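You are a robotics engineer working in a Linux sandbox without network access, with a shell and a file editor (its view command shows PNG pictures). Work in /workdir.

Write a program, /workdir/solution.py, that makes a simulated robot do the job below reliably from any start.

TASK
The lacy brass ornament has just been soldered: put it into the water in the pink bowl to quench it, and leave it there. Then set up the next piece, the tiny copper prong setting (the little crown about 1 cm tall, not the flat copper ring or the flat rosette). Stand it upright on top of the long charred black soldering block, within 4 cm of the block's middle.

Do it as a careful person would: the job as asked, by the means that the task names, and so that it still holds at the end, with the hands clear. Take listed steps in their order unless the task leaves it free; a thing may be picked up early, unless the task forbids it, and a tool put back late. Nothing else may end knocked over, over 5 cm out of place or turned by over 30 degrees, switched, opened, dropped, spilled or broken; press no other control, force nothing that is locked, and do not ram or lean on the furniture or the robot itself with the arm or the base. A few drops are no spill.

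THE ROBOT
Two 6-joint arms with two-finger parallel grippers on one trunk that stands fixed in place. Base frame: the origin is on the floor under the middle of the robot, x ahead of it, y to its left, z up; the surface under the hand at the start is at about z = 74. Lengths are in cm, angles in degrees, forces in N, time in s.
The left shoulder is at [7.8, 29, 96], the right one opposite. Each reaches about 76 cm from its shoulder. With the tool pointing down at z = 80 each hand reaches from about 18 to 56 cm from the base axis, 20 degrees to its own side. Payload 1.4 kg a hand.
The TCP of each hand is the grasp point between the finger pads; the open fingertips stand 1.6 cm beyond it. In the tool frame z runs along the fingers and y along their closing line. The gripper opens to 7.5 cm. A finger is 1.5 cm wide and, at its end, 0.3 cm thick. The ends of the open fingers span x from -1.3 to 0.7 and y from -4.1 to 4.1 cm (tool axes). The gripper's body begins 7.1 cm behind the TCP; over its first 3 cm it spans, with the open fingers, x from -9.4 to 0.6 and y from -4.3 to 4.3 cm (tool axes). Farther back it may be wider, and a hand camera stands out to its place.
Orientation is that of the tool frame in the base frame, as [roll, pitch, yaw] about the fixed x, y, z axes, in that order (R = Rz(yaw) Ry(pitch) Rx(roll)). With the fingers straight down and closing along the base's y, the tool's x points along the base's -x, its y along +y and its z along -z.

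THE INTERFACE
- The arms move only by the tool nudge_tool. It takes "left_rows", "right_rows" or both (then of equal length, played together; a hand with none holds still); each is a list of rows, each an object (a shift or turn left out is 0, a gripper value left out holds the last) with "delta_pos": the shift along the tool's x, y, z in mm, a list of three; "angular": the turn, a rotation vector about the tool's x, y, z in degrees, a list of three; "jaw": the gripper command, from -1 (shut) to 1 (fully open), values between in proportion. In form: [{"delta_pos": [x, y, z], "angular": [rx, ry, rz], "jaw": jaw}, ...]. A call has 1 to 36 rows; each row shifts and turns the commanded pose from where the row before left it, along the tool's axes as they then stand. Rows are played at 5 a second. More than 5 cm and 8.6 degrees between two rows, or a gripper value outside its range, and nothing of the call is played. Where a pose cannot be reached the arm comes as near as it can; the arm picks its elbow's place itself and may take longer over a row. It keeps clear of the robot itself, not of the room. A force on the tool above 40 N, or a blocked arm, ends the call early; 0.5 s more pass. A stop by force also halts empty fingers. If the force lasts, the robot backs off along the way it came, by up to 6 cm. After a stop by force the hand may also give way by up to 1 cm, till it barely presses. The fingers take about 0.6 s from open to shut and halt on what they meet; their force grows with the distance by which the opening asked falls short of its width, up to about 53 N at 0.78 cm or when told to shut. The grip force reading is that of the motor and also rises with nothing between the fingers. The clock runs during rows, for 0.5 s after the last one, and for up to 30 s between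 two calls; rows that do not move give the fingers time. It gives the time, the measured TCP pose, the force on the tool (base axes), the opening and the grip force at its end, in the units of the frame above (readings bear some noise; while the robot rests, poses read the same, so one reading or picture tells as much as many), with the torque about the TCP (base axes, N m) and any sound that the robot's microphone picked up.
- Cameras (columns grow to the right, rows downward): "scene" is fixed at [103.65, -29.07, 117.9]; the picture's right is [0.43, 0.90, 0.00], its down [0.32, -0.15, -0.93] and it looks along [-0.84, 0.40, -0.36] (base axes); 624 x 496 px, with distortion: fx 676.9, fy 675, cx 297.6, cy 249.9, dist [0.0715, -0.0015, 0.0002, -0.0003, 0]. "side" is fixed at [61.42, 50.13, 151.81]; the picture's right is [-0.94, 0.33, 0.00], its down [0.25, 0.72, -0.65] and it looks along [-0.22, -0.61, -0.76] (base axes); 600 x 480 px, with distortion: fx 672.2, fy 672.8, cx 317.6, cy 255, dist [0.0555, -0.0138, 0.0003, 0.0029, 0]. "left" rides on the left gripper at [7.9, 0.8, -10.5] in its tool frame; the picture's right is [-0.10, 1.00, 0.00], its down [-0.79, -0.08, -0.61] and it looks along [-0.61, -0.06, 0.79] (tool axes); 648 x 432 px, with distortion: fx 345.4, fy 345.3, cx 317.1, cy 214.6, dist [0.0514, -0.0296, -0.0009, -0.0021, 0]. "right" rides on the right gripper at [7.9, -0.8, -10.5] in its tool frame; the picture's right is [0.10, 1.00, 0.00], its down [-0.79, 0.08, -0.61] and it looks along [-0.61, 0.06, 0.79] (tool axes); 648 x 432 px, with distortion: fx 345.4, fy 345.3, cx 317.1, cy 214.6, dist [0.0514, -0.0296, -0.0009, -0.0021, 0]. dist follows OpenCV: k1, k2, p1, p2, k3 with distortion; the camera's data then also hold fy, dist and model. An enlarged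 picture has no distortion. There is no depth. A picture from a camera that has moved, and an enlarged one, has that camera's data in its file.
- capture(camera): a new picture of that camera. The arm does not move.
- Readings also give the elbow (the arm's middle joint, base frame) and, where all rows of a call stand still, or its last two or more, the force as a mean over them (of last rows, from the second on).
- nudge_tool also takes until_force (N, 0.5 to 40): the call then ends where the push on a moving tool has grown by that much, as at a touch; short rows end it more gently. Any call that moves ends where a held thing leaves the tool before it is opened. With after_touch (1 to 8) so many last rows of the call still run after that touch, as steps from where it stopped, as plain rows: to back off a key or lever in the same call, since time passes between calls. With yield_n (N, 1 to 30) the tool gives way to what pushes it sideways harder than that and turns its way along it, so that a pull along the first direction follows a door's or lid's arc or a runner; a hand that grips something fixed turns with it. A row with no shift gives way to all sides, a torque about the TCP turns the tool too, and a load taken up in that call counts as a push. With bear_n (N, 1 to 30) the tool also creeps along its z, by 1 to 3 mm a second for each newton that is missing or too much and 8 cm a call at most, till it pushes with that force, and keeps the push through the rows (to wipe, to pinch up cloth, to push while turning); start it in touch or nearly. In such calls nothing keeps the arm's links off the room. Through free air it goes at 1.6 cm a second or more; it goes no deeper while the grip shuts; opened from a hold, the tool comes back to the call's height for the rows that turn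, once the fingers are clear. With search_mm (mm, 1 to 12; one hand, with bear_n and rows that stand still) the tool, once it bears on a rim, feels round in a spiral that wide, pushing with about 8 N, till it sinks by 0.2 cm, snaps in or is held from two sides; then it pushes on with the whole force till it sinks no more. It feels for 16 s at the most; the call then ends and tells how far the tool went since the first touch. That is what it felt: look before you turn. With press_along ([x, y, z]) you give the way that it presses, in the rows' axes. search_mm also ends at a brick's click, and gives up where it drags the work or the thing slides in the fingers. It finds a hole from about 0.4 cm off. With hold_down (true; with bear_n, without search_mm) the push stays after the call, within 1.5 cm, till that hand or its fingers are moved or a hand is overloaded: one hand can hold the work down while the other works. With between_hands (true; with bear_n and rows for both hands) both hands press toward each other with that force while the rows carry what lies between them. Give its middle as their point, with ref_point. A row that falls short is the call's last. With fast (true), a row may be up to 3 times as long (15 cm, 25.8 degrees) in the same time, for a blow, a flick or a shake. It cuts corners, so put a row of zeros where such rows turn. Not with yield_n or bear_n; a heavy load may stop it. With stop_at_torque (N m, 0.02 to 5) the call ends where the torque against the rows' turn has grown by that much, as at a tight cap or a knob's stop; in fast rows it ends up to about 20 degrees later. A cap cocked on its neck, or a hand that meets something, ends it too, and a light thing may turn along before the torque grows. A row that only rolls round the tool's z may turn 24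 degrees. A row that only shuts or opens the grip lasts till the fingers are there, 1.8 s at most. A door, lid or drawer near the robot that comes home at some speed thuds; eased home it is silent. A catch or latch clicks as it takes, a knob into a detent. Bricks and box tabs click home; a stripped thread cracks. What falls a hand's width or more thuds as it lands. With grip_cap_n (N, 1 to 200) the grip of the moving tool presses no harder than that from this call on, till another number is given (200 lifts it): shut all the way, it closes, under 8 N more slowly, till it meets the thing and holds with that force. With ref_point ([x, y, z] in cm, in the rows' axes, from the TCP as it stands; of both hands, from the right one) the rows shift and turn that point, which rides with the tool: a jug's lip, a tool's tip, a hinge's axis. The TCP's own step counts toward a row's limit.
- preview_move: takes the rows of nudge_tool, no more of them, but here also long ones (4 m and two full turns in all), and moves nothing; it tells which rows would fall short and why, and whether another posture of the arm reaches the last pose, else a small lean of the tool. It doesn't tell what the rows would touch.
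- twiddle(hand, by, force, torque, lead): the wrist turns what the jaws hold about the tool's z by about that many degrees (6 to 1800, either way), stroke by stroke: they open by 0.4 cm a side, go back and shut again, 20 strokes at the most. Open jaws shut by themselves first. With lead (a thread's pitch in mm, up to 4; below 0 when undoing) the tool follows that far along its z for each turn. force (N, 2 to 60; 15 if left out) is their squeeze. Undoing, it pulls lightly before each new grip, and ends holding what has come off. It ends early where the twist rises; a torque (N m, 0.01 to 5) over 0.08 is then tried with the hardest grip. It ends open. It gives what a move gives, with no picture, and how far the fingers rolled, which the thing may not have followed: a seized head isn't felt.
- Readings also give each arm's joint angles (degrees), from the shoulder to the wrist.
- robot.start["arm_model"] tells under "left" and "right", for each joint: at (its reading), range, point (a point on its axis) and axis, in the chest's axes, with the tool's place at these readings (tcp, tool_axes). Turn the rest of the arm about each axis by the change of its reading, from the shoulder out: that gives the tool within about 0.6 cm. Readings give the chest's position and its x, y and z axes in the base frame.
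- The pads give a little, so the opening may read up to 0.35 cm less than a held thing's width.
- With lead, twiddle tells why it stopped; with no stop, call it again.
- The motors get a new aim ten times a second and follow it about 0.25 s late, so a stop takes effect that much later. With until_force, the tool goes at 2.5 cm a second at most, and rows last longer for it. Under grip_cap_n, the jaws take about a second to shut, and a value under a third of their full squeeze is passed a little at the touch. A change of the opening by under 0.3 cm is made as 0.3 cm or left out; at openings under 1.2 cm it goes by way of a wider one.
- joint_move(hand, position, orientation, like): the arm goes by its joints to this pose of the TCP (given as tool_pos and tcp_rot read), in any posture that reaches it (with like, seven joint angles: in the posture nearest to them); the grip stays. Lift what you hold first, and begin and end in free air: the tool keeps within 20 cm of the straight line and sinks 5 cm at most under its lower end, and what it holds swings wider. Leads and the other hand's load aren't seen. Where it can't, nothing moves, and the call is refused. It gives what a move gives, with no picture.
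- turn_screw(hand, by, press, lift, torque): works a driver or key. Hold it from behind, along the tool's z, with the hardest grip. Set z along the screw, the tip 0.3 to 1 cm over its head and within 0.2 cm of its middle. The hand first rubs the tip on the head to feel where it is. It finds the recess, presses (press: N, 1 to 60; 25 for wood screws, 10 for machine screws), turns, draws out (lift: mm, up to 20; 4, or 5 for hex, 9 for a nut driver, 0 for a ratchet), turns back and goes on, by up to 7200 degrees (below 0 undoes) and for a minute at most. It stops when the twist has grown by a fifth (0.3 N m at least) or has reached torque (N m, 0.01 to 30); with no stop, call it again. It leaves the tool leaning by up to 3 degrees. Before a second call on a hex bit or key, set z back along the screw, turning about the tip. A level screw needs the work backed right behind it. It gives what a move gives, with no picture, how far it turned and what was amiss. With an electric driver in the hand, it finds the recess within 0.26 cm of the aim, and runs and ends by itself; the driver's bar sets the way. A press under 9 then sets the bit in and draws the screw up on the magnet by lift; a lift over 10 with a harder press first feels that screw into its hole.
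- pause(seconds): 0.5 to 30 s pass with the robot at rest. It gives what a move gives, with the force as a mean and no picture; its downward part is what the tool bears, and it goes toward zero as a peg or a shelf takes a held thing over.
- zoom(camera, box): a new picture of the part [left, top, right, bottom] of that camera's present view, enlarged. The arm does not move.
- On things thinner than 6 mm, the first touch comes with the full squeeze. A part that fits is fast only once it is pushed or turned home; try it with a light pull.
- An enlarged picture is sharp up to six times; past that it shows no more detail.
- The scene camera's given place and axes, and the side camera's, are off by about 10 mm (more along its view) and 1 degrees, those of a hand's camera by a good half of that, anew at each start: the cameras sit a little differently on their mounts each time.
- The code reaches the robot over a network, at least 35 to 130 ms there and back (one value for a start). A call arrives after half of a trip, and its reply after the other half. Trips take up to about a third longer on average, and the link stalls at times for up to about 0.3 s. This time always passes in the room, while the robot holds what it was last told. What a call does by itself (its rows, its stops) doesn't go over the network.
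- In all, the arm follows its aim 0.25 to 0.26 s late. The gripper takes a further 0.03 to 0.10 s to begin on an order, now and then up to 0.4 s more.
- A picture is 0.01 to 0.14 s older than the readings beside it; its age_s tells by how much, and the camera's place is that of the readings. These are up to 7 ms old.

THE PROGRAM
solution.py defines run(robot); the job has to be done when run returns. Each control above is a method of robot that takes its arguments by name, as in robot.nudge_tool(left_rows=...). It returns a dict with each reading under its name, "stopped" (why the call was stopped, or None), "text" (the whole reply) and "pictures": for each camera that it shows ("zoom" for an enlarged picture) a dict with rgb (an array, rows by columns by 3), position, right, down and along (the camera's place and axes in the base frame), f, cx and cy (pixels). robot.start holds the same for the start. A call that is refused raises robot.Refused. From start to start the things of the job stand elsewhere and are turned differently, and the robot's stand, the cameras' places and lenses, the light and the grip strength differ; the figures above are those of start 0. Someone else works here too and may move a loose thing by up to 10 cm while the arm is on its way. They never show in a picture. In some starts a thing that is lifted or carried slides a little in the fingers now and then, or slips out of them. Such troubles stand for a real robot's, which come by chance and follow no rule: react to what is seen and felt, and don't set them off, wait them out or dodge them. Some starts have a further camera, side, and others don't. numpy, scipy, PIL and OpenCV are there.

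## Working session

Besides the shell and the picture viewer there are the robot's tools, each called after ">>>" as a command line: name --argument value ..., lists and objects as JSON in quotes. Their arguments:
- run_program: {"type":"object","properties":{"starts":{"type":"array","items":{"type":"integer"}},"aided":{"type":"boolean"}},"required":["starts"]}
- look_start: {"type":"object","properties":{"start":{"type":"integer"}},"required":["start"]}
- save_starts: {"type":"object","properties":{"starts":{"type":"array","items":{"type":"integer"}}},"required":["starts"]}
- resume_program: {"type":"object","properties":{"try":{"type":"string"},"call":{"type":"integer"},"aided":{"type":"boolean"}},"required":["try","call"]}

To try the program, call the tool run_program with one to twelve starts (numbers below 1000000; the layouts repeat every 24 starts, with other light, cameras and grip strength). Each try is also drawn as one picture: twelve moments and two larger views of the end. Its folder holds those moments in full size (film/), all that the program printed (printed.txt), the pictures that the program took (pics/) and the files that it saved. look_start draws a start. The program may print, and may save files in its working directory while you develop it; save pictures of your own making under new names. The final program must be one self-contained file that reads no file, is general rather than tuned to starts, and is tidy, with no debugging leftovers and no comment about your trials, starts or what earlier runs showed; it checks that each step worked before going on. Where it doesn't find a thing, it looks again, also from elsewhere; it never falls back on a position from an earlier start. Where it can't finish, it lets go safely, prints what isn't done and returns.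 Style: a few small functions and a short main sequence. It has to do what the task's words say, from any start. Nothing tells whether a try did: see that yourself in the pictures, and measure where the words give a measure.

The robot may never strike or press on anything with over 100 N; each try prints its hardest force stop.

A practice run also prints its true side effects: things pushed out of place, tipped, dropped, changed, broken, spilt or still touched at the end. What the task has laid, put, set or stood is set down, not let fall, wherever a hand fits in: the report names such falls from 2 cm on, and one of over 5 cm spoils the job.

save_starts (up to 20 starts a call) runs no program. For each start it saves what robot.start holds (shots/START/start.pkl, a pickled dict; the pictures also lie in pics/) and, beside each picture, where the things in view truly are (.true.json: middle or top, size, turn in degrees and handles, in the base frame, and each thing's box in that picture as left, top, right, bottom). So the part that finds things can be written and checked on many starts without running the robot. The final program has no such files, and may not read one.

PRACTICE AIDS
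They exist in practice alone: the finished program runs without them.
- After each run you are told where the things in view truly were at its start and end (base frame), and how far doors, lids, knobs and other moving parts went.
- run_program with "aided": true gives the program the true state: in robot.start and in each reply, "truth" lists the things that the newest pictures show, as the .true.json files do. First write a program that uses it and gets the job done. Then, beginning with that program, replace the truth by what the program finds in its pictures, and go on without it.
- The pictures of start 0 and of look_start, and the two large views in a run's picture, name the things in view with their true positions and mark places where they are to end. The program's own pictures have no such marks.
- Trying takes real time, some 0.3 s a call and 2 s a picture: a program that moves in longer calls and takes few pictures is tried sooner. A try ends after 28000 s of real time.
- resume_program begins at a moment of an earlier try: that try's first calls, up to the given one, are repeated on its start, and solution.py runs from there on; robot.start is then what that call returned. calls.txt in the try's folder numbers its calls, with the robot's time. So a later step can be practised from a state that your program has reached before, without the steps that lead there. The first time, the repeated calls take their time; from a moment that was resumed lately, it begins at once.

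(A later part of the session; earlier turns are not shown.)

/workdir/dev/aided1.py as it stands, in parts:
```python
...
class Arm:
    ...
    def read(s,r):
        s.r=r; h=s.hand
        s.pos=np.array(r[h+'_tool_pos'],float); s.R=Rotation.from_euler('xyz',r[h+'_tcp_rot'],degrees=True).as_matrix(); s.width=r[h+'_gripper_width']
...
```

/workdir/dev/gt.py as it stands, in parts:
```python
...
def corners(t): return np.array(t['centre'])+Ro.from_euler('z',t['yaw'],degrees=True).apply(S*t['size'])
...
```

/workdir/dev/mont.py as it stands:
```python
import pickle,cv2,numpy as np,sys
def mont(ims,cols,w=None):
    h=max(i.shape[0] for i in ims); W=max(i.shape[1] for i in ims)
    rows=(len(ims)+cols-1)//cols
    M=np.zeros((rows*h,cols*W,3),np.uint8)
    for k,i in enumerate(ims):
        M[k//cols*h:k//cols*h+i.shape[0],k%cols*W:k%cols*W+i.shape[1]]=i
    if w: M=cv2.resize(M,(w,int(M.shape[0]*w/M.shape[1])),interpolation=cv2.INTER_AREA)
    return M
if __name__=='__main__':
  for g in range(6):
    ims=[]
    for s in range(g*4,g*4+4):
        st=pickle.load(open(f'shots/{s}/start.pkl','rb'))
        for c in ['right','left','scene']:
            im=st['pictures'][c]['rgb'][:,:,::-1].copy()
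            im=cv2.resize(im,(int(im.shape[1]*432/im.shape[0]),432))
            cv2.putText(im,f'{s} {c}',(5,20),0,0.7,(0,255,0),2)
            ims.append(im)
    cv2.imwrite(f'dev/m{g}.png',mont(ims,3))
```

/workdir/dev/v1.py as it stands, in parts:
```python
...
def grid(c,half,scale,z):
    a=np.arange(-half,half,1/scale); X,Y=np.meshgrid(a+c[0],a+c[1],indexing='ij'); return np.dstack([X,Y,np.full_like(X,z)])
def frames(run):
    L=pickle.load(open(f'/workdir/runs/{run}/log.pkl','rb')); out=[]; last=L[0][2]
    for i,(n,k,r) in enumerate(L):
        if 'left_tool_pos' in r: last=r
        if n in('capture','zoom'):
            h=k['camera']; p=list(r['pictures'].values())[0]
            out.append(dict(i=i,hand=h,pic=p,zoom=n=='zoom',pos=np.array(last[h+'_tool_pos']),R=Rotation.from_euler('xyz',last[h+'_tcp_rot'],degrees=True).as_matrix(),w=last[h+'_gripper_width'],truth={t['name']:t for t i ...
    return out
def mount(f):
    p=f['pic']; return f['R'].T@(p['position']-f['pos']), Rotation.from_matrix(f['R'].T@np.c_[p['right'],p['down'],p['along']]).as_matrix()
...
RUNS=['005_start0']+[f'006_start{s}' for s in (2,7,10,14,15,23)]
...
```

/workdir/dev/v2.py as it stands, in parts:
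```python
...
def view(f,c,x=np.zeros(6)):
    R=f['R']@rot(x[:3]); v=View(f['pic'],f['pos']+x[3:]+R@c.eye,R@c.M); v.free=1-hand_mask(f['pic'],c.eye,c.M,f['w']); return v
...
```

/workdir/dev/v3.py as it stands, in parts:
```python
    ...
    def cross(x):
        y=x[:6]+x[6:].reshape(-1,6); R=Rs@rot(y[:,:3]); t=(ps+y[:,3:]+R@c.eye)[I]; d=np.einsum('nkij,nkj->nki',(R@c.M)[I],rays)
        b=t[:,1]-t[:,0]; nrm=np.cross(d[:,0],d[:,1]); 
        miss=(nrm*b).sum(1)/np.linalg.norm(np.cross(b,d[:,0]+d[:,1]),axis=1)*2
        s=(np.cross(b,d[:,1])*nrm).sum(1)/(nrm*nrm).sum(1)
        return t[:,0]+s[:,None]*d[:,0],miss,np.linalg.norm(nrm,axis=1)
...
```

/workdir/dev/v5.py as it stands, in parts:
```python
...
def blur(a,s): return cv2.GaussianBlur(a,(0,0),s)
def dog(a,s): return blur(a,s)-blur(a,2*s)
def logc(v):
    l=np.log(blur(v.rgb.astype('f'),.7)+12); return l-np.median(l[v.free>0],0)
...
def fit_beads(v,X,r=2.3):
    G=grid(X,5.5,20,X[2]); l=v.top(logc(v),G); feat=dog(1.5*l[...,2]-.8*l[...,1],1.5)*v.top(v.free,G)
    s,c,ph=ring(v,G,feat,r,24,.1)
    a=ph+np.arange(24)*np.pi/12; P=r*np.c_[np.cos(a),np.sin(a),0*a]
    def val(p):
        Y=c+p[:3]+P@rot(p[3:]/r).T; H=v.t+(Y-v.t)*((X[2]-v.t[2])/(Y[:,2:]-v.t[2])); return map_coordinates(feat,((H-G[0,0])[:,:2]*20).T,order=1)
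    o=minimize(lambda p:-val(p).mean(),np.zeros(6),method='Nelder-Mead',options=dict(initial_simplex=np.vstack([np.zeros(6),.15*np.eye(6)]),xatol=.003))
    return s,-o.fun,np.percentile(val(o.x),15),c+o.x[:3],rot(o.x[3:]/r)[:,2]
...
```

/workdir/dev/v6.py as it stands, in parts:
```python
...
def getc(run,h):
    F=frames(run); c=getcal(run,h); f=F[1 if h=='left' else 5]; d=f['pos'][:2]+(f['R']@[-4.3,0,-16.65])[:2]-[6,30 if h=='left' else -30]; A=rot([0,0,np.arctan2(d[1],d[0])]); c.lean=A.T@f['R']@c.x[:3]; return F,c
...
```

View /workdir/dev/a.png

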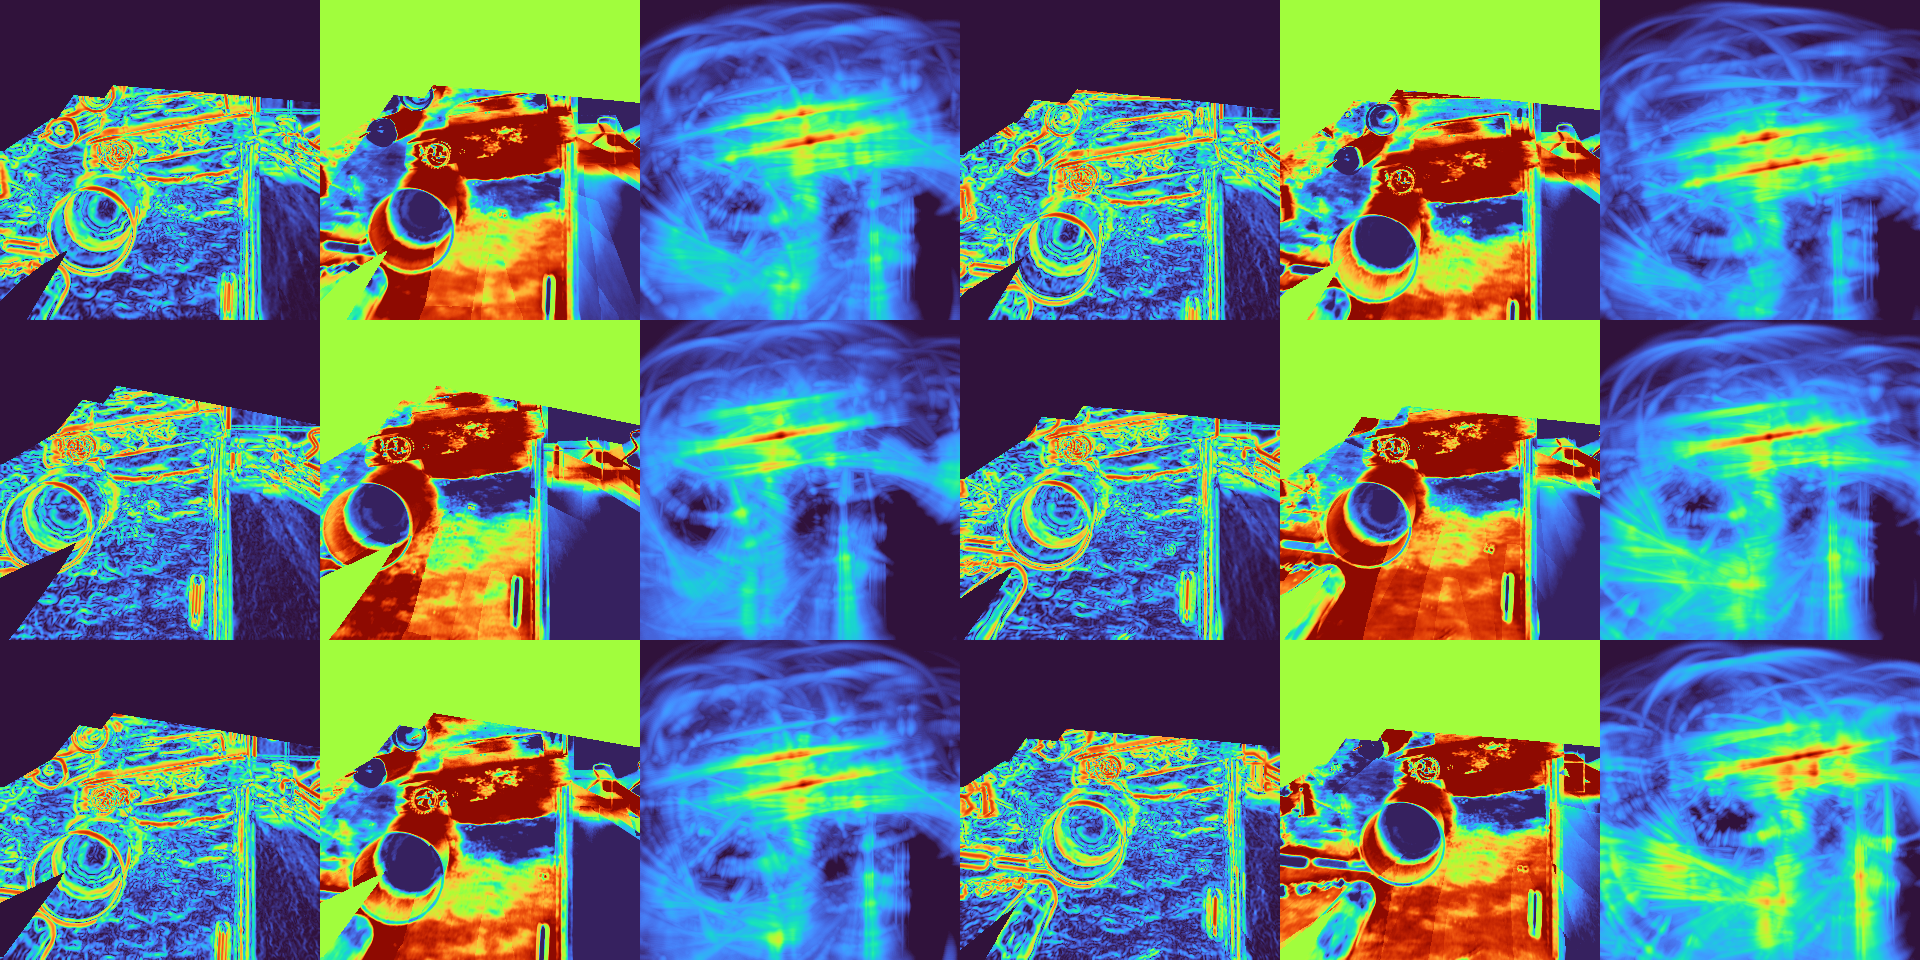

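```bash
cd /workdir/dev && cat > t9.py <<'EOF'
from v6 import *
def agree(V,z):
    G=grid([42,5],32,5,z); s=0;q=0;n=0
    for v in V:
        g=dog(v.top(logc(v).mean(2),G),1.); ok=cv2.erode(v.top(v.free,G),np.ones((7,7),'u1')).astype('f'); g=ok*g/np.sqrt(blur(g*g,3)+.003**2); s=s+g;q=q+g*g;n=n+ok
    return blur((s*s-q)/np.maximum(n*(n-1),1),3)
ims=[]
for run in RUNS:
    F,c=getc(run,'left'); V=[view(F[j],c,c.x+c.own[j]) for j in range(4)]
    a=agree(V,77.4); b=np.maximum(agree(V,74),agree(V,74.9))
    im=np.zeros((320,320,3),'u1')
    for X in c.X:
        p=(X[:2]-[10,-27])*5; col=(0,0,255) if abs(X[2]-77.4)<.7 else (255,128,0) if X[2]<76 else (0,255,0); cv2.circle(im,(int(p[1]),int(p[0])),1,col,-1)
    ims+=[cv2.applyColorMap(np.uint8(np.clip(k,0,1)*255),cv2.COLORMAP_TURBO) for k in (a,(a-b)/2+.5)]+[im]
cv2.imwrite('a.png',mont(ims[:18],6))
EOF
python3 t9.py
```

```text
(no output)
```

View /workdir/dev/a.png

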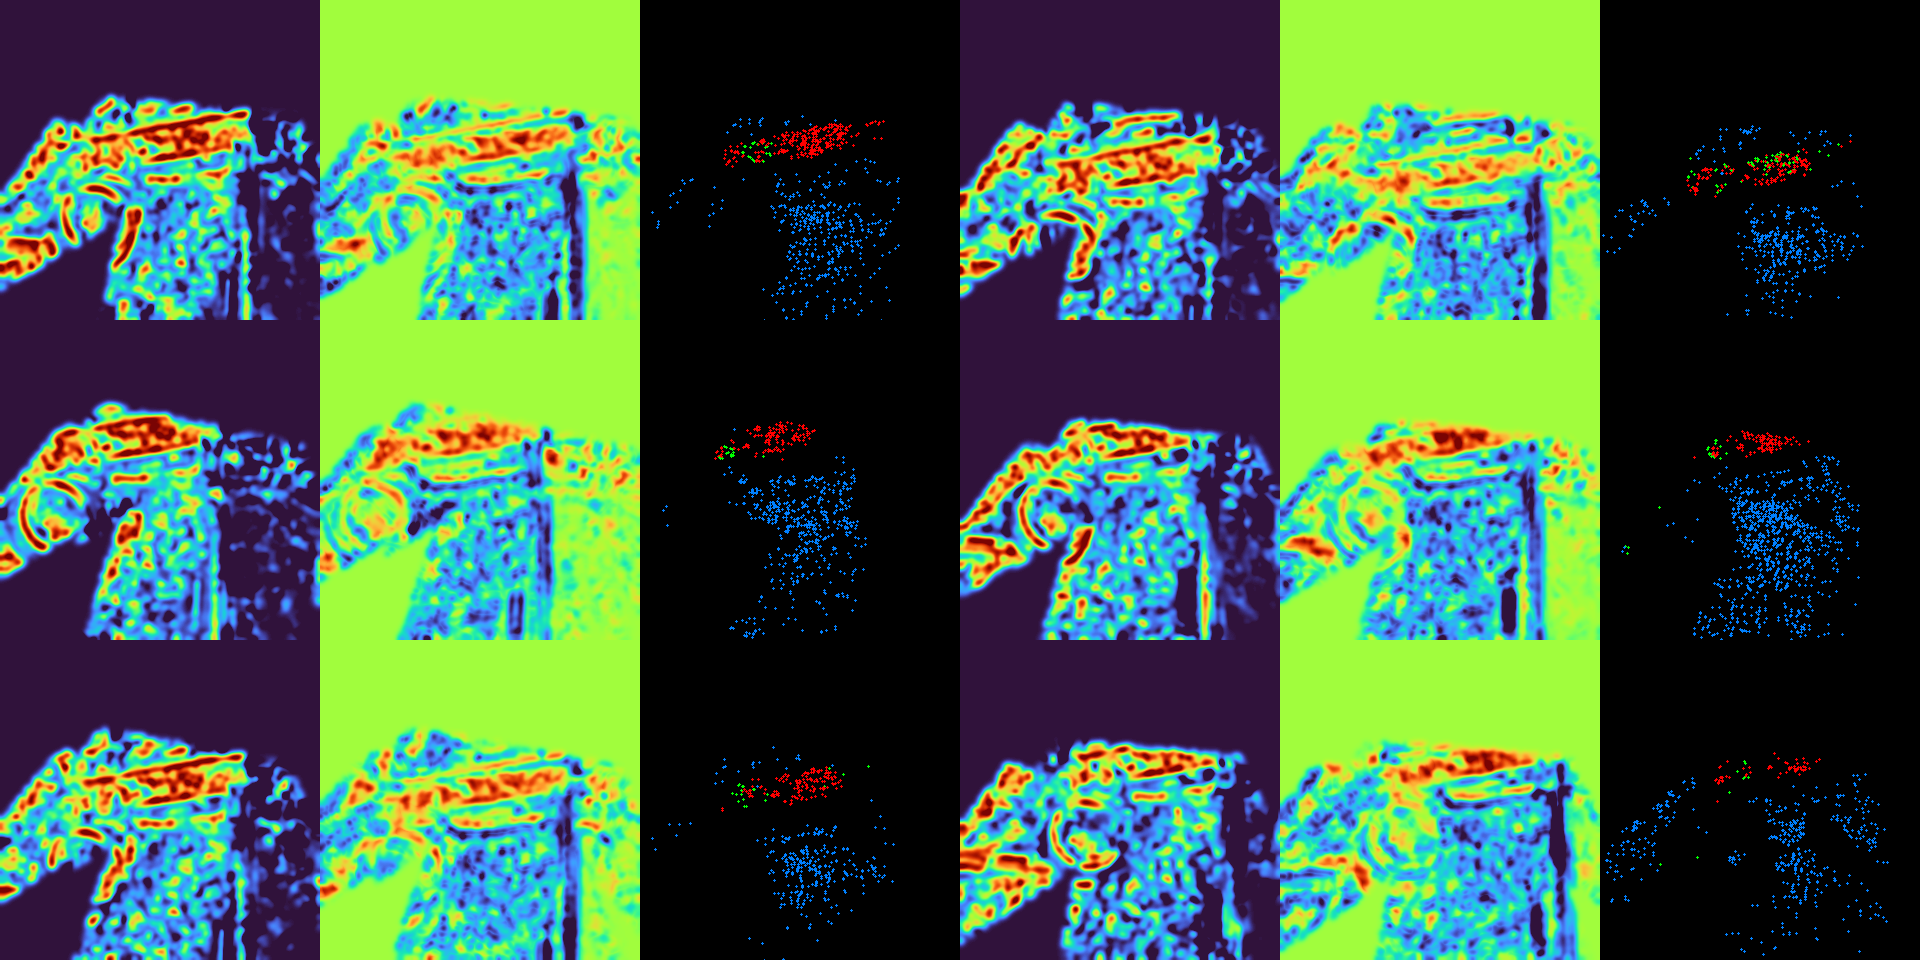

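```bash
cd /workdir/dev && cat > p_vision.py <<'EOF'
"""Quench the brass ornament in the pink bowl, then stand the copper crown on the soldering block.

Lengths are in cm and angles in degrees. Each hand works by its own camera, which is first
calibrated on the fingertips and on the grain of the bench.
"""
import itertools
from collections import namedtuple

import cv2
import numpy as np
from scipy.ndimage import map_coordinates
from scipy.optimize import least_squares, minimize
from scipy.spatial.transform import Rotation

UP = np.array([0.0, 0.0, 1.0])
BENCH = 74.0
BENCH_MIDDLE = np.array([48.0, 0.0, BENCH])
BLOCK_LENGTH, BLOCK_WIDTH, BLOCK_TOP = 35.0, 6.0, BENCH + 3.4
BOWL_RADIUS, BOWL_RIM, BOWL_FLOOR = 7.65, BENCH + 5.6, BENCH + 0.3
BEADS, BEAD_RADIUS, BEAD_HEIGHT = 24, 2.35, 1.6
CROWN_HEIGHT = 0.9
# Sections of a finger from its end: tool z, tool x of its back, thickness. Its front is at x = 0.7.
FINGER = np.array([[1.6, -0.3, 0.25], [1.0, -0.85, 0.34], [0, -1.7, 0.53], [-1, -2.35, 0.73],
                   [-4, -4.4, 1.95], [-5.5, -10, 2.7], [-6.5, -10, 2.7]])
PALM = np.array(list(itertools.product((0.9, -9.4), (-6.6, 6.6), (-6.3, -8))))

Pose = namedtuple("Pose", "at axes")


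# ---------------------------------------------------------------- geometry and pictures

def turn(vector):
    return Rotation.from_rotvec(vector).as_matrix()


def euler(order, angles):
    return Rotation.from_euler(order, angles, degrees=True).as_matrix()


def bearing(vector):
    return np.degrees(np.arctan2(vector[1], vector[0]))


def finger(side, opening, sections=FINGER):
    """Corners of one finger's sections in the tool frame."""
    return np.array([[x, side * (opening / 2 + y), z]
                     for z, back, thick in sections for x in (0.7, back) for y in (0, thick)])


def plane(centre, half, scale):
    """A level square of points around centre, scale of them to the cm."""
    x, y = np.mgrid[-half:half:1 / scale, -half:half:1 / scale]
    return centre + np.dstack([x, y, 0 * x])


def blur(image, sigma):
    return cv2.GaussianBlur(np.float32(image), (0, 0), sigma)


def detail(image, sigma):
    return blur(image, sigma) - blur(image, 2 * sigma)


def edges(image, sigma, soft):
    """The gradient, saturating so that faint edges count nearly as much as strong ones."""
    slope = np.dstack(np.gradient(blur(image, sigma)))
    return slope / (np.linalg.norm(slope, axis=2, keepdims=True) + soft)


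def correlate(image, kernel):
    return cv2.filter2D(np.float32(image), -1, np.float32(kernel), borderType=cv2.BORDER_CONSTANT)


def disc(size):
    return cv2.getStructuringElement(cv2.MORPH_ELLIPSE, (size, size))


def peak(image):
    return np.unravel_index(image.argmax(), image.shape)


def peaks(score, points, least, most):
    """The points at the highest local maxima of score."""
    tops = (score == cv2.dilate(score, disc(21))) & (score > least)
    return points[tops][np.argsort(-score[tops])[:most]]


def refine(cost, steps, rounds):
    """Minimise cost from zero; gives the best arguments and the cost there."""
    simplex = np.vstack([np.zeros(len(steps)), np.diag(steps)])
    best = minimize(cost, simplex[0], method="Nelder-Mead", options=dict(initial_simplex=simplex, maxfev=rounds))
    return best.x, best.fun


class Camera:
    """A lens at a pose whose axes are the picture's right, its down and the line of sight."""

    def __init__(self, lens, pose):
        self.at, self.axes = pose
        self.focal = np.array([lens["f"], lens.get("fy", lens["f"])])
        self.middle = np.array([lens["cx"], lens["cy"]])
        self.dist = np.array(lens.get("dist", np.zeros(5)), float)

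    def project(self, points):
        local = (points - self.at) @ self.axes
        x, y = (np.clip(local[..., i] / np.maximum(local[..., 2], 1e-3), -1.5, 1.5) for i in (0, 1))
        k1, k2, p1, p2, k3 = self.dist
        r = x * x + y * y
        gain = 1 + r * (k1 + r * (k2 + r * k3)) + 2 * p1 * y + 2 * p2 * x
        return np.stack([x * gain + p2 * r, y * gain + p1 * r], -1) * self.focal + self.middle

    def at_height(self, points, z):
        """Where the lines of sight through points cross the height z."""
        return self.at + (points - self.at) * (z - self.at[2]) / (points[..., 2:] - self.at[2])


class View(Camera):
    """A hand camera's picture as white-balanced log colours, with the gripper masked out."""

    def __init__(self, picture, tool, mount, opening):
        super().__init__(picture, Pose(tool.at + tool.axes @ mount.at, tool.axes @ mount.axes))
        hidden = np.zeros(picture["rgb"].shape[:2], np.uint8)
        for part in [PALM] + [finger(s, opening, cut) for s in (-1, 1) for cut in (FINGER[:4], FINGER[3:])]:
            cv2.fillConvexPoly(hidden, cv2.convexHull(np.int32(Camera(picture, mount).project(part))), 1)
        self.free = 1 - cv2.dilate(hidden, disc(7))
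        self.colour = np.log(blur(picture["rgb"], 0.7) + 12)
        self.colour -= np.median(self.colour, (0, 1))

    def sample(self, points):
        """Red, green and blue at a grid of points, and a mask of those in sight."""
        pixels = np.float32(self.project(points))
        colour, free = (cv2.remap(image, pixels, None, cv2.INTER_LINEAR) for image in (self.colour, self.free))
        return (*cv2.split(colour), cv2.erode(free, disc(5)))


# ---------------------------------------------------------------- calibration

def fit_mount(pictures, mount, opening):
    """Correct the camera's pose in the tool frame by where the dark fingertips show in the pictures."""
    zoom, reach = 3, 50
    brightest = np.log(np.max([p["rgb"] for p in pictures], axis=(0, 3)) + 10.0)
    slopes = edges(cv2.resize(brightest, None, fx=zoom, fy=zoom, interpolation=cv2.INTER_CUBIC), 2, 0.02)
    fingers = [finger(side, opening, FINGER[:4]) for side in (-1, 1)]
    tips = np.array([corners[:2].mean(0) for corners in fingers])

    def moved(x):
        return Pose(mount.at + x[:3], mount.axes @ turn(x[3:]))

    def find_tip(outline):
        tip, anchor = outline[:2].mean(0), np.array([40, 6]) * zoom
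        shape = np.zeros((40 * zoom, 80 * zoom), np.uint8)
        cv2.fillConvexPoly(shape, cv2.convexHull(np.int32((outline - tip + anchor) * 16)), 1, cv2.LINE_8, 4)
        pattern = -np.dstack(np.gradient(blur(shape, 1.5))) * np.linspace(2, 0.3, len(shape))[:, None, None]
        left, top = corner = np.int32(tip - anchor) - reach * zoom
        window = slopes[top:top + (2 * reach + 40) * zoom, left:left + (2 * reach + 80) * zoom]
        return peak(cv2.matchTemplate(window, np.float32(pattern), cv2.TM_CCORR))[::-1] + corner + anchor

    x = np.zeros(6)
    for _ in range(2):
        seen = np.array([(find_tip(Camera(pictures[0], moved(x)).project(f) * zoom + 1) - 1) / zoom for f in fingers])
        x = least_squares(lambda x: np.r_[(Camera(pictures[0], moved(x)).project(tips) - seen).ravel(),
                                          x[:3], x[3:] * 50], x).x
    return moved(x)


def match_views(views):
    """Pairs of views that show the same speck, with the two rays to it in their cameras' axes."""
    points, found, pairs, rays = plane(BENCH_MIDDLE, 32, 12), [], [], []
    for view in views:
        _, green, _, free = view.sample(points)
        grain = np.uint8(np.clip(128 + 150 * (green - blur(green, 15)), 0, 255))
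        keys, codes = cv2.SIFT_create(contrastThreshold=0.01).detectAndCompute(grain, cv2.erode(free, disc(5)))
        found.append((np.array([points[0, 0] + [k.pt[1] / 12, k.pt[0] / 12, 0] for k in keys]), codes))
    for a, b in itertools.combinations(range(len(views)), 2):
        for best, second in cv2.BFMatcher().knnMatch(found[a][1], found[b][1], k=2):
            here, there = found[a][0][best.queryIdx], found[b][0][best.trainIdx]
            if best.distance < 0.7 * second.distance and np.linalg.norm(here - there) < 5:
                pairs.append((a, b))
                rays.append([(here - views[a].at) @ views[a].axes, (there - views[b].at) @ views[b].axes])
    return np.array(pairs), rays / np.linalg.norm(rays, axis=2, keepdims=True)


def adjust(tools, frames, mount, pairs, rays):
    """Make matched rays meet, most of them on the bench.

    Gives the turn by which the tool truly leans off its readings (in the arm's own frames),
    the tool's corrected poses, and the points in which the rays meet.
    """
    places, axes = (np.array(part) for part in zip(*tools))
    spread = np.r_[[0.05] * 3, np.tile(np.repeat([0.01, 0.25], 3), len(tools))]

    def corrected(x):
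        own = x[3:].reshape(-1, 6)
        return places + own[:, 3:], turn(frames @ x[:3] + own[:, :3]) @ axes

    def meet(x):
        at, rotation = corrected(x)
        eyes = (at + rotation @ mount.at)[pairs]
        one, other = np.einsum("nkij,nkj->kni", (rotation @ mount.axes)[pairs], rays)
        base, normal = eyes[:, 1] - eyes[:, 0], np.cross(one, other)
        miss = 2 * (normal * base).sum(1) / np.linalg.norm(np.cross(base, one + other), axis=1)
        parallax = np.linalg.norm(normal, axis=1)
        depth = (np.cross(base, other) * normal).sum(1) / parallax ** 2
        return eyes[:, 0] + depth[:, None] * one, miss, parallax

    def solve(x, on_bench):
        def errors(x, tolerance):
            points, miss, parallax = meet(x)
            e = np.r_[miss, ((points[:, 2] - BENCH) * parallax / 30)[on_bench]] / tolerance
            return np.r_[np.sign(e) * np.sqrt(np.log1p(e * e)), 2 * x / spread]
        for tolerance in (0.012, 0.003):
            x = least_squares(errors, x, args=(tolerance,), x_scale=spread, ftol=1e-4).x
        points, miss, parallax = meet(x)
        return x, points, (abs(miss) < 0.003) & (parallax > 0.12)

    x, points, sound = solve(0 * spread, np.zeros(len(pairs), bool))
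    slopes = np.mgrid[-0.15:0.151:0.01, -0.15:0.151:0.01].reshape(2, -1)
    heights = points[:, 2:] - (points - BENCH_MIDDLE)[:, :2] @ slopes
    level = max((sound & (abs(h - z) < 0.35) for h in heights.T for z in BENCH + np.arange(-2, 2, 0.2)), key=np.sum)
    x, points, sound = solve(x, level)
    return x[:3], [Pose(*pose) for pose in zip(*corrected(x))], points[sound]


# ---------------------------------------------------------------- finding things

def find_circle(view, points, image, radius, width, dots=0):
    """The best level circle in image, plain or of evenly spaced dots: score, centre, first dot's angle.

    Its apparent size tells how far along the line of sight it lies.
    """
    pitch = points[1, 0, 0] - points[0, 0, 0]
    n = int(1.3 * radius / pitch)
    x, y = np.mgrid[-n:n + 1, -n:n + 1] * pitch
    found = []
    for size in np.arange(0.8, 1.25, 0.025):
        band = np.exp(-((np.hypot(x, y) - size * radius) / width) ** 2)
        kernel = band / band.sum() * np.exp(1j * dots * np.arctan2(y, x))
        answer = correlate(image, kernel.real) + 1j * correlate(image, kernel.imag)
        score = abs(answer) if dots else answer.real
        i = peak(score)
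        found.append((score[i], view.at + (points[i] - view.at) / size, np.angle(answer[i]) / max(dots, 1)))
    return max(found, key=lambda circle: circle[0])


def find_bowl(view):
    """Score and centre of the pink bowl's bright rim."""
    points = plane(np.r_[BENCH_MIDDLE[:2], BOWL_RIM], 32, 6)
    red, green, blue, free = view.sample(points)
    pink = (red - green > 0.5) & (blue > green)
    return find_circle(view, points, np.clip(detail(red, 1.2) / 0.05, -1, 1) * pink * free, BOWL_RADIUS, 0.2)[:2]


def find_block(views, cloud):
    """The block's top face: a long rectangle of edges that holds the specks at its height."""
    raised = cloud[abs(cloud[:, 2] - BLOCK_TOP) < 1]
    if len(raised) < 20:
        return None
    points = plane(np.median(raised, 0), 32, 5)
    specks = np.histogram2d(*(raised - points[0, 0])[:, :2].T, bins=len(points), range=[[0, 64]] * 2)[0] / len(raised)
    lines, seen = 0, 0
    for view in views:
        _, green, _, free = view.sample(points)
        lines, seen = lines + free * (edges(green, 1, 0.02) @ [1, 1j]) ** 2, seen + free
    x, y = np.mgrid[-95:96, -95:96] / 5
    found = []
    for angle in np.radians(np.arange(0, 180, 1.5)):
        local = (x + 1j * y) * np.exp(-1j * angle)
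        along, across = abs(local.real) - BLOCK_LENGTH / 2, abs(local.imag) - BLOCK_WIDTH / 2
        sides, ends = np.exp(-(across / 0.3) ** 2) * (along < 0), np.exp(-(along / 0.6) ** 2) * (across < 0)
        crosswise = (lines * np.exp(-2j * angle)).real / np.maximum(seen, 1)
        score = correlate(crosswise, 0.4 * ends / ends.sum() - sides / sides.sum())
        score += 0.5 * correlate(specks, (along < 0) & (across < 0))
        found.append((score.max(), Pose(points[peak(score)], turn(angle * UP))))
    score, block = max(found, key=lambda rectangle: rectangle[0])
    print('   block', score, block.at)
    return block if score > 0.6 else None


def is_brass(red, green, blue):
    return (green - blue > 0.15) & (red - green < 0.5 * (green - blue))


def spot_ornament(view):
    """Places with much fine brassy detail."""
    points = plane(np.r_[BENCH_MIDDLE[:2], BLOCK_TOP], 32, 8)
    red, green, blue, free = view.sample(points)
    lace = np.minimum(abs(detail(green, 1)) / 0.06, 1) * is_brass(red, green, blue) * free
    return peaks(blur(lace, 12), points, 0.15, 3)


def fit_ornament(view, guess):
    """The ornament's pose from its circle of silver beads: at its foot's centre, x toward its leaves."""
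    points = plane(guess, 6, 20)
    red, green, blue, free = view.sample(points)
    silver = detail(1.5 * blue - 0.8 * green, 1.5) * free
    _, centre, phase = find_circle(view, points, silver, BEAD_RADIUS, 0.1, BEADS)
    angles = phase + np.arange(BEADS) * 2 * np.pi / BEADS
    circle = BEAD_RADIUS * np.c_[np.cos(angles), np.sin(angles), 0 * angles]

    def cells(places):
        return (view.at_height(places, guess[2]) - points[0, 0])[:, :2] * 20

    def shine(x, phase=0.0):
        beads = centre + x[:3] + circle @ (turn(x[3:] / BEAD_RADIUS) @ turn(phase * UP)).T
        return map_coordinates(silver, cells(beads).T, order=1)

    x, _ = refine(lambda x: -shine(x).mean(), [0.15] * 6, 900)
    contrast = shine(x) - shine(x, np.pi / BEADS)
    print('   beads', np.median(contrast).round(3), np.percentile(contrast,25).round(3), (contrast.mean()/contrast.std()).round(1))
    normal = turn(x[3:] / BEAD_RADIUS)[:, 2]
    foot = centre + x[:3] - BEAD_HEIGHT * normal
    cage = np.vstack([foot + 1.1 * circle + height * normal for height in (0, BEAD_HEIGHT)])
    outside = np.uint8(is_brass(red, green, blue) * free)
    cv2.fillConvexPoly(outside, cv2.convexHull(np.int32(cells(cage)[:, ::-1])), 0)
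    leaves = view.at_height(points[outside > 0], foot[2] + BEAD_HEIGHT / 2) - foot
    across = np.cross(normal, leaves[np.linalg.norm(leaves, axis=1) < 4.5].sum(0) + 1e-6)
    across /= np.linalg.norm(across)
    return Pose(foot, np.c_[np.cross(across, normal), across, normal])


def spot_crown(view):
    """Small, lone reddish spots."""
    points = plane(BENCH_MIDDLE + UP * CROWN_HEIGHT / 2, 32, 8)
    red, green, _, free = view.sample(points)
    large = cv2.morphologyEx(np.uint8(red - green > 0.5), cv2.MORPH_OPEN, disc(15))
    redness = blur(np.clip(red - green, 0, 0.6) * free * (1 - cv2.dilate(large, disc(7))), 3)
    around = cv2.dilate(redness, disc(33) - np.pad(disc(29), 2))
    return peaks(redness - 0.7 * around, points, 0.05, 4)


def crown_model():
    """Points of the crown about its centre, and their redness: copper rails and prongs, red walls."""
    x, y, z = np.mgrid[-0.6:0.6:0.02, -0.6:0.6:0.02, 0:CROWN_HEIGHT:0.02].reshape(3, -1)
    out, along = np.maximum(abs(x), abs(y)) - 0.49, np.minimum(abs(x), abs(y)) - 0.49
    rails = (np.minimum(np.hypot(out, z - 0.06), np.hypot(out, z - 0.6)) < 0.055) & (along < 0)
    copper = rails | (np.hypot(out, along) < 0.065)
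    solid = copper | (abs(out) < 0.015) & (z < 0.6)
    return np.c_[x, y, z - CROWN_HEIGHT / 2][solid], np.where(copper, 0.4, 1)[solid]


CROWN_POINTS, CROWN_REDNESS = crown_model()


def fit_crown(view, guess):
    """The crown's pose, upright, on its side or upside down, by matching drawings of it to the picture."""
    size, margin = 130, 30
    distance = np.linalg.norm(guess - view.at)
    ahead = (guess - view.at) / distance
    right = np.cross(view.axes[:, 1], ahead) / np.linalg.norm(np.cross(view.axes[:, 1], ahead))
    eye = Camera(dict(f=30 * distance, cx=size / 2, cy=size / 2), (view.at, np.c_[right, np.cross(ahead, right), ahead]))
    row, column = (np.mgrid[:size, :size] - size / 2) / 30
    points = guess + np.dstack([column, row]) @ eye.axes[:, :2].T
    red, green, _, _ = view.sample(points)
    redness = np.clip(blur(red - green, 0.6) - np.median(red - green), 0, 0.8)

    def draw(at, yaw, tip):
        body = at + CROWN_POINTS @ euler("yz", [tip, yaw]).T
        far_first = np.argsort(-body @ ahead)
        u, v = np.clip(np.int32(eye.project(body[far_first]) + 0.5), 0, size - 1).T
        image = np.zeros((size, size))
        image[v, u] = CROWN_REDNESS[far_first]
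        return blur(image, 1)

    def match(tip):
        trials = []
        for yaw, floor in itertools.product(range(0, 360 if tip == 90 else 90, 15), (BENCH, BLOCK_TOP)):
            z = floor + CROWN_HEIGHT / 2
            drawing = draw(view.at_height(guess, z), yaw, tip)[margin:-margin, margin:-margin]
            score = cv2.matchTemplate(redness, drawing, cv2.TM_CCOEFF_NORMED)
            trials.append((score.max(), peak(score), yaw, z))
        _, (top, left), yaw, z = max(trials)
        at = view.at_height(points[top - margin + size // 2, left - margin + size // 2], z)
        window = np.s_[top:top + size - 2 * margin, left:left + size - 2 * margin]
        moves = np.c_[eye.axes[:, :2], at - view.at]
        x, cost = refine(lambda x: -np.corrcoef(draw(at + moves @ x[:3], yaw + x[3], tip)[window].ravel(),
                                                redness[window].ravel())[0, 1], [0.04, 0.04, 0.05, 7], 120)
        return -cost, Pose(at + moves @ x[:3], euler("yz", [tip, yaw + x[3]]))

    fits = list(map(match, (0, 90, 180)))
    print('   crown', np.array([f[0] for f in fits]))
    score, pose = max(fits, key=lambda fit: fit[0])
    return pose if score > 0.85 else None
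EOF
cat > h1.py <<'EOF'
import sys,time,pickle; sys.path.insert(0,'/workdir/dev')
from p_vision import *
from v1 import frames,RUNS
from mont import mont
np.set_printoptions(precision=2,suppress=True,linewidth=200)
def armframe(f):
    b=np.array([6,30 if f['hand']=='left' else -30]); return euler('z',bearing((f['pos']+f['R']@[-4.3,0,-16.65])[:2]-b))
def calib(F,js):
    f=F[js[0]]; p=f['pic']; m=Pose(f['R'].T@(p['position']-f['pos']),Rotation.from_matrix(f['R'].T@np.c_[p['right'],p['down'],p['along']]).as_matrix())
    m=fit_mount([F[j]['pic'] for j in js],m,7.5); tools=[Pose(F[j]['pos'],F[j]['R']) for j in js]
    V=[View(F[j]['pic'],t,m,7.5) for j,t in zip(js,tools)]
    lean,tools,cloud=adjust(tools,np.array([armframe(F[j]) for j in js]),m,*match_views(V))
    return tuple(m),lean,[tuple(t) for t in tools],cloud
def getview(f,c): return View(f['pic'],Pose(f['pos'],turn(armframe(f)@c[1])@f['R']),Pose(*c[0]),f['w'])
if __name__=='__main__':
    C={}
    for run in RUNS:
        F=frames(run)
        for js in ((0,1,2,3),(4,5,6,7)):
            t=time.time(); c=calib(F,js); h=F[js[0]]['hand']; C[run,h]=c; z=c[3][:,2]
            print(run,h,c[0][0],np.degrees(c[1]),len(z),np.median(z[abs(z-77.4)<1]).round(2),round(time.time()-t,1))
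            if h=='left':
                b=find_block([View(F[j]['pic'],Pose(*t),Pose(*c[0]),7.5) for j,t in zip(js,c[2])],c[3]); print('      ',b.at-F[0]['truth']['charred soldering block']['centre'],bearing(b.axes[:,0]))
    pickle.dump(C,open('cal2.pkl','wb'))
EOF
python3 h1.py
```

```text
005_start0 left [  8.25   1.09 -11.31] [ 1.84 -1.37  1.07] 872 77.36 1.9
   block 1.0175325 [38.47  6.77 77.36]
       [-0.13 -0.03  1.26] 100.50000000000001
005_start0 right [  8.27  -0.99 -10.5 ] [-4.67  1.84  2.22] 1149 76.65 2.0
006_start2 left [  7.86   0.86 -11.16] [ 2.39 -2.98  0.86] 798 77.4 1.8
   block 1.014644 [43.15  7.53 77.4 ]
       [-0.45  0.73  1.3 ] 100.50000000000001
006_start2 right [  8.04  -0.68 -10.08] [-2.5   5.74  1.72] 1186 76.77 2.0
006_start7 left [  8.03   0.79 -10.32] [ 1.81  3.45 -5.05] 806 77.52 1.5
   block 1.0014207 [32.85  1.33 77.52]
       [-0.75 -0.47  1.42] 99.0
006_start7 right [ 8.04 -1.37 -9.64] [0.01 2.91 1.57] 835 77.27 1.6
006_start10 left [ 7.6   1.66 -9.81] [ 1.86 -1.34  0.19] 1205 77.33 1.6
   block 0.9523753 [33.42  6.82 77.33]
       [-0.18  0.02  1.23] 100.50000000000001
006_start10 right [  7.99  -0.02 -10.44] [-0.98 -1.36  1.72] 1071 77.38 1.6
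006_start14 left [ 7.67  0.95 -9.61] [ 1.14  1.44 -3.67] 711 77.27 1.6
   block 0.99201 [38.83  5.59 77.27]
       [ 0.23 -1.21  1.17] 100.50000000000001
006_start14 right [ 7.5  -0.57 -9.86] [ 0.4  -1.37 -2.61] 1029 77.35 2.0
006_start15 left [  7.91   0.6  -10.46] [ 0.18 -3.27  1.61] 652 77.45 1.7
   block 0.8745552 [33.35 12.44 77.45]
       [-0.25  0.64  1.35] 102.0
006_start15 right [ 7.58 -0.47 -9.72] [-1.71 -2.15 -0.5 ] 802 77.5 2.0
006_start23 left [ 8.15  0.58 -9.57] [-1.39  1.68 -2.05] 870 77.35 1.4
   block 1.0252421 [33.45  0.85 77.35]
       [-0.15 -0.95  1.25] 99.0
006_start23 right [ 7.11 -0.8  -9.65] [-0.32  0.44  3.72] 1031 77.33 1.8
```

```bash
cd /workdir/dev && python3 - <<'EOF'
s=open('p_vision.py').read()
a=s.index("    def solve(x, on_bench):"); b=s.index("    return x[:3], [Pose(*pose)")
s=s[:a]+'''    def off_level(z):
        return z - np.where(z < (BENCH + BLOCK_TOP) / 2, BENCH, BLOCK_TOP)

    def solve(x, level):
        def errors(x, tolerance):
            points, miss, parallax = meet(x)
            e = np.r_[miss, (off_level(points[:, 2]) * parallax / 30)[level]] / tolerance
            return np.r_[np.sign(e) * np.sqrt(np.log1p(e * e)), 2 * x / spread]
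        for tolerance in (0.012, 0.003):
            x = least_squares(errors, x, args=(tolerance,), x_scale=spread, ftol=1e-4).x
        points, miss, parallax = meet(x)
        return x, points, (abs(miss) < 0.003) & (parallax > 0.12)

    x, points, sound = solve(0 * spread, [])
    slopes = np.mgrid[-0.15:0.151:0.01, -0.15:0.151:0.01, -2:2:0.2].reshape(3, -1).T
    spots = np.c_[(points - BENCH_MIDDLE)[:, :2], np.ones(len(points))]
    x, points, sound = solve(x, max((sound & (abs(off_level(points[:, 2] - spots @ s)) < 0.3) for s in slopes), key=np.sum))
    x, points, sound = solve(x, sound & (abs(off_level(points[:, 2])) < 0.4))
'''+s[b:]
open('p_vision.py','w').write(s)
EOF
python3 h1.py | grep -v block
cat > h2.py <<'EOF'
from h1 import *
C=pickle.load(open('cal2.pkl','rb'))
O,B,K='brass filigree ornament','pink quench bowl','copper prong setting'
mode=sys.argv[1]
for run in RUNS:
    F=frames(run); print(run)
    for j in eval(sys.argv[2]):
        f=F[j]; v=getview(f,C[run,f['hand']]); t0=time.time()
        if mode=='bowl':
            s,X=find_bowl(v); t=f['truth'].get(B); print('  ',j,round(float(s),2),X-np.r_[t['centre'][:2],BOWL_RIM] if t else None,round(time.time()-t0,1))
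        if mode=='orn':
            P=spot_ornament(v); t=f['truth'].get(O)
            print('  ',j,[round(float(np.linalg.norm((v.at_height(p,t['centre'][2])-t['centre'])[:2])),1) for p in P] if t else (None,len(P)))
        if mode=='crown':
            P=spot_crown(v); t=f['truth'].get(K)
            vis=t and v.sample(plane(np.array(t['centre']),1,4))[3].mean()
            print('  ',j,vis,[round(float(np.linalg.norm((v.at_height(p,t['centre'][2])-t['centre'])[:2])),1) for p in P] if t else (None,len(P)),end=';')
        if mode=='fito':
            t=f['truth'].get(O)
            if t: p=fit_ornament(v,np.array(t['centre'])+UP*.7); print('  ',j,p.at-t['centre'],round((bearing(p.axes[:,0])-t['yaw']+180)%360-180),np.degrees(p.axes[:2,2]))
EOF
python3 h2.py bowl "(1,2,4,5,6,7,15,18)"
```

```text
005_start0 left [  8.25   1.09 -11.31] [ 1.88 -1.34  1.06] 872 77.41 1.6
       [-0.15 -0.    1.31] 100.50000000000001
005_start0 right [  8.27  -0.99 -10.5 ] [-0.73  1.82  1.92] 1139 77.4 2.1
006_start2 left [  7.86   0.86 -11.16] [ 2.47 -2.86  0.88] 799 77.41 2.0
       [-0.43  0.75  1.31] 100.50000000000001
006_start2 right [  8.04  -0.68 -10.08] [-1.62  5.46  1.64] 1192 77.41 2.1
006_start7 left [  8.03   0.79 -10.32] [ 1.99  3.41 -5.12] 805 77.42 1.9
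       [-0.69 -0.59  1.32] 99.0
006_start7 right [ 8.04 -1.37 -9.64] [0.27 3.32 1.49] 835 77.4 1.8
006_start10 left [ 7.6   1.66 -9.81] [ 1.88 -1.24  0.18] 1205 77.4 1.7
       [-0.24  0.06  1.3 ] 100.50000000000001
006_start10 right [  7.99  -0.02 -10.44] [-0.99 -1.33  1.71] 1070 77.4 1.9
006_start14 left [ 7.67  0.95 -9.61] [ 0.91  1.93 -3.65] 713 77.43 1.8
       [-0.06 -1.11  1.33] 100.50000000000001
006_start14 right [ 7.5  -0.57 -9.86] [ 0.33 -1.35 -2.59] 1025 77.39 2.0
006_start15 left [  7.91   0.6  -10.46] [ 0.18 -3.36  1.61] 652 77.42 1.8
       [-0.21  0.63  1.32] 102.0
006_start15 right [ 7.58 -0.47 -9.72] [-1.71 -2.21 -0.47] 800 77.47 2.1
006_start23 left [ 8.15  0.58 -9.57] [-1.43  1.76 -2.06] 872 77.41 1.5
       [-0.2  -0.93  1.31] 99.0
006_start23 right [ 7.11 -0.8  -9.65] [-0.34  0.51  3.72] 1030 77.39 1.7
005_start0
   1 0.43 [-0.33  0.5   0.  ] 0.2
   2 0.79 [-0.33  0.5   0.  ] 0.2
   4 0.54 [-0.67 -0.    0.  ] 0.2
   5 0.8 [-0.17  0.33  0.  ] 0.2
   6 0.83 [-0.17  0.67  0.  ] 0.2
   7 0.81 [-0.5   0.17  0.  ] 0.2
   15 0.55 [0.17 0.33 0.  ] 0.2
   18 0.58 [-0.07  0.46  0.35] 0.2
006_start2
   1 0.51 [-0.22  0.91 -0.67] 0.3
   2 0.7 [-0.02  1.31 -0.63] 0.2
   4 0.46 [-0.83  1.33  0.  ] 0.2
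   5 0.7 [-0.74  1.59  0.65] 0.2
   6 0.72 [-1.01  2.25  1.2 ] 0.2
   7 0.83 [-0.67  1.83  0.  ] 0.2
   15 0.32 [-0.59  1.83 -1.24] 0.2
   18 0.48 [0.66 1.83 2.04] 0.2
006_start7
   1 0.61 [-1.27 -0.22  1.87] 0.2
   2 0.57 [-1.33 -1.62  1.75] 0.2
   4 0.73 [-0.83  0.67  0.  ] 0.2
   5 0.85 [-0.17  1.    0.  ] 0.2
   6 0.89 [-0.51  1.41  0.59] 0.2
   7 0.69 [-0.67  1.    0.  ] 0.2
   15 0.59 [0.  0.5 0. ] 0.2
   18 0.69 [-0.07  0.6   0.  ] 0.2
006_start10
   1 0.52 [-0.17  0.33  0.  ] 0.2
   2 0.77 [-0.17  0.17  0.  ] 0.3
   4 0.69 [-0.03 -0.42 -0.76] 0.3
   5 0.82 [-0.17 -0.33  0.  ] 0.2
   6 0.75 [ 0.22 -0.02 -0.62] 0.2
   7 0.78 [-0.17 -0.33  0.  ] 0.2
   15 0.54 [ 0.21 -0.06 -0.31] 0.2
   18 0.56 [ 0.23 -0.01 -0.41] 0.2
006_start14
   1 0.49 [-0.45 -0.69  0.63] 0.2
   2 0.72 [-0.75 -0.81  1.15] 0.2
   4 0.5 [ 0.25 -0.07 -0.75] 0.2
   5 0.84 [-0.17 -0.33  0.  ] 0.2
   6 0.84 [-0.   -0.33  0.  ] 0.2
   7 0.9 [-0.33 -0.33  0.  ] 0.2
   15 0.48 [ 0.59 -0.23 -0.32] 0.2
   18 0.55 [ 0.49 -0.03 -0.33] 0.2
006_start15
   1 0.76 [ 0.21  1.04 -0.66] 0.2
   2 0.88 [ 0.39  1.27 -0.62] 0.3
   4 0.66 [-0.04 -0.29 -0.74] 0.2
   5 0.8 [ 0.02 -0.18 -0.64] 0.2
   6 0.9 [ 0.04 -0.4  -0.61] 0.2
   7 0.64 [ 0.08 -0.55 -0.64] 0.2
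   15 0.26 [ 0.59 -0.04 -1.03] 0.2
   18 0.56 [ 0.02 -0.5  -0.82] 0.2
006_start23
   1 0.68 [-0.5  -0.57  0.63] 0.2
   2 0.57 [-0.86 -0.75  1.16] 0.2
   4 0.79 [-0.5  -0.33  0.  ] 0.2
   5 0.81 [-0.33  0.17  0.  ] 0.2
   6 0.6 [ 0.18  0.56 -0.62] 0.2
   7 0.61 [-0.33  0.    0.  ] 0.2
   15 0.51 [-0.01  0.09 -0.39] 0.2
   18 0.55 [-0.02  0.27 -0.41] 0.2
```

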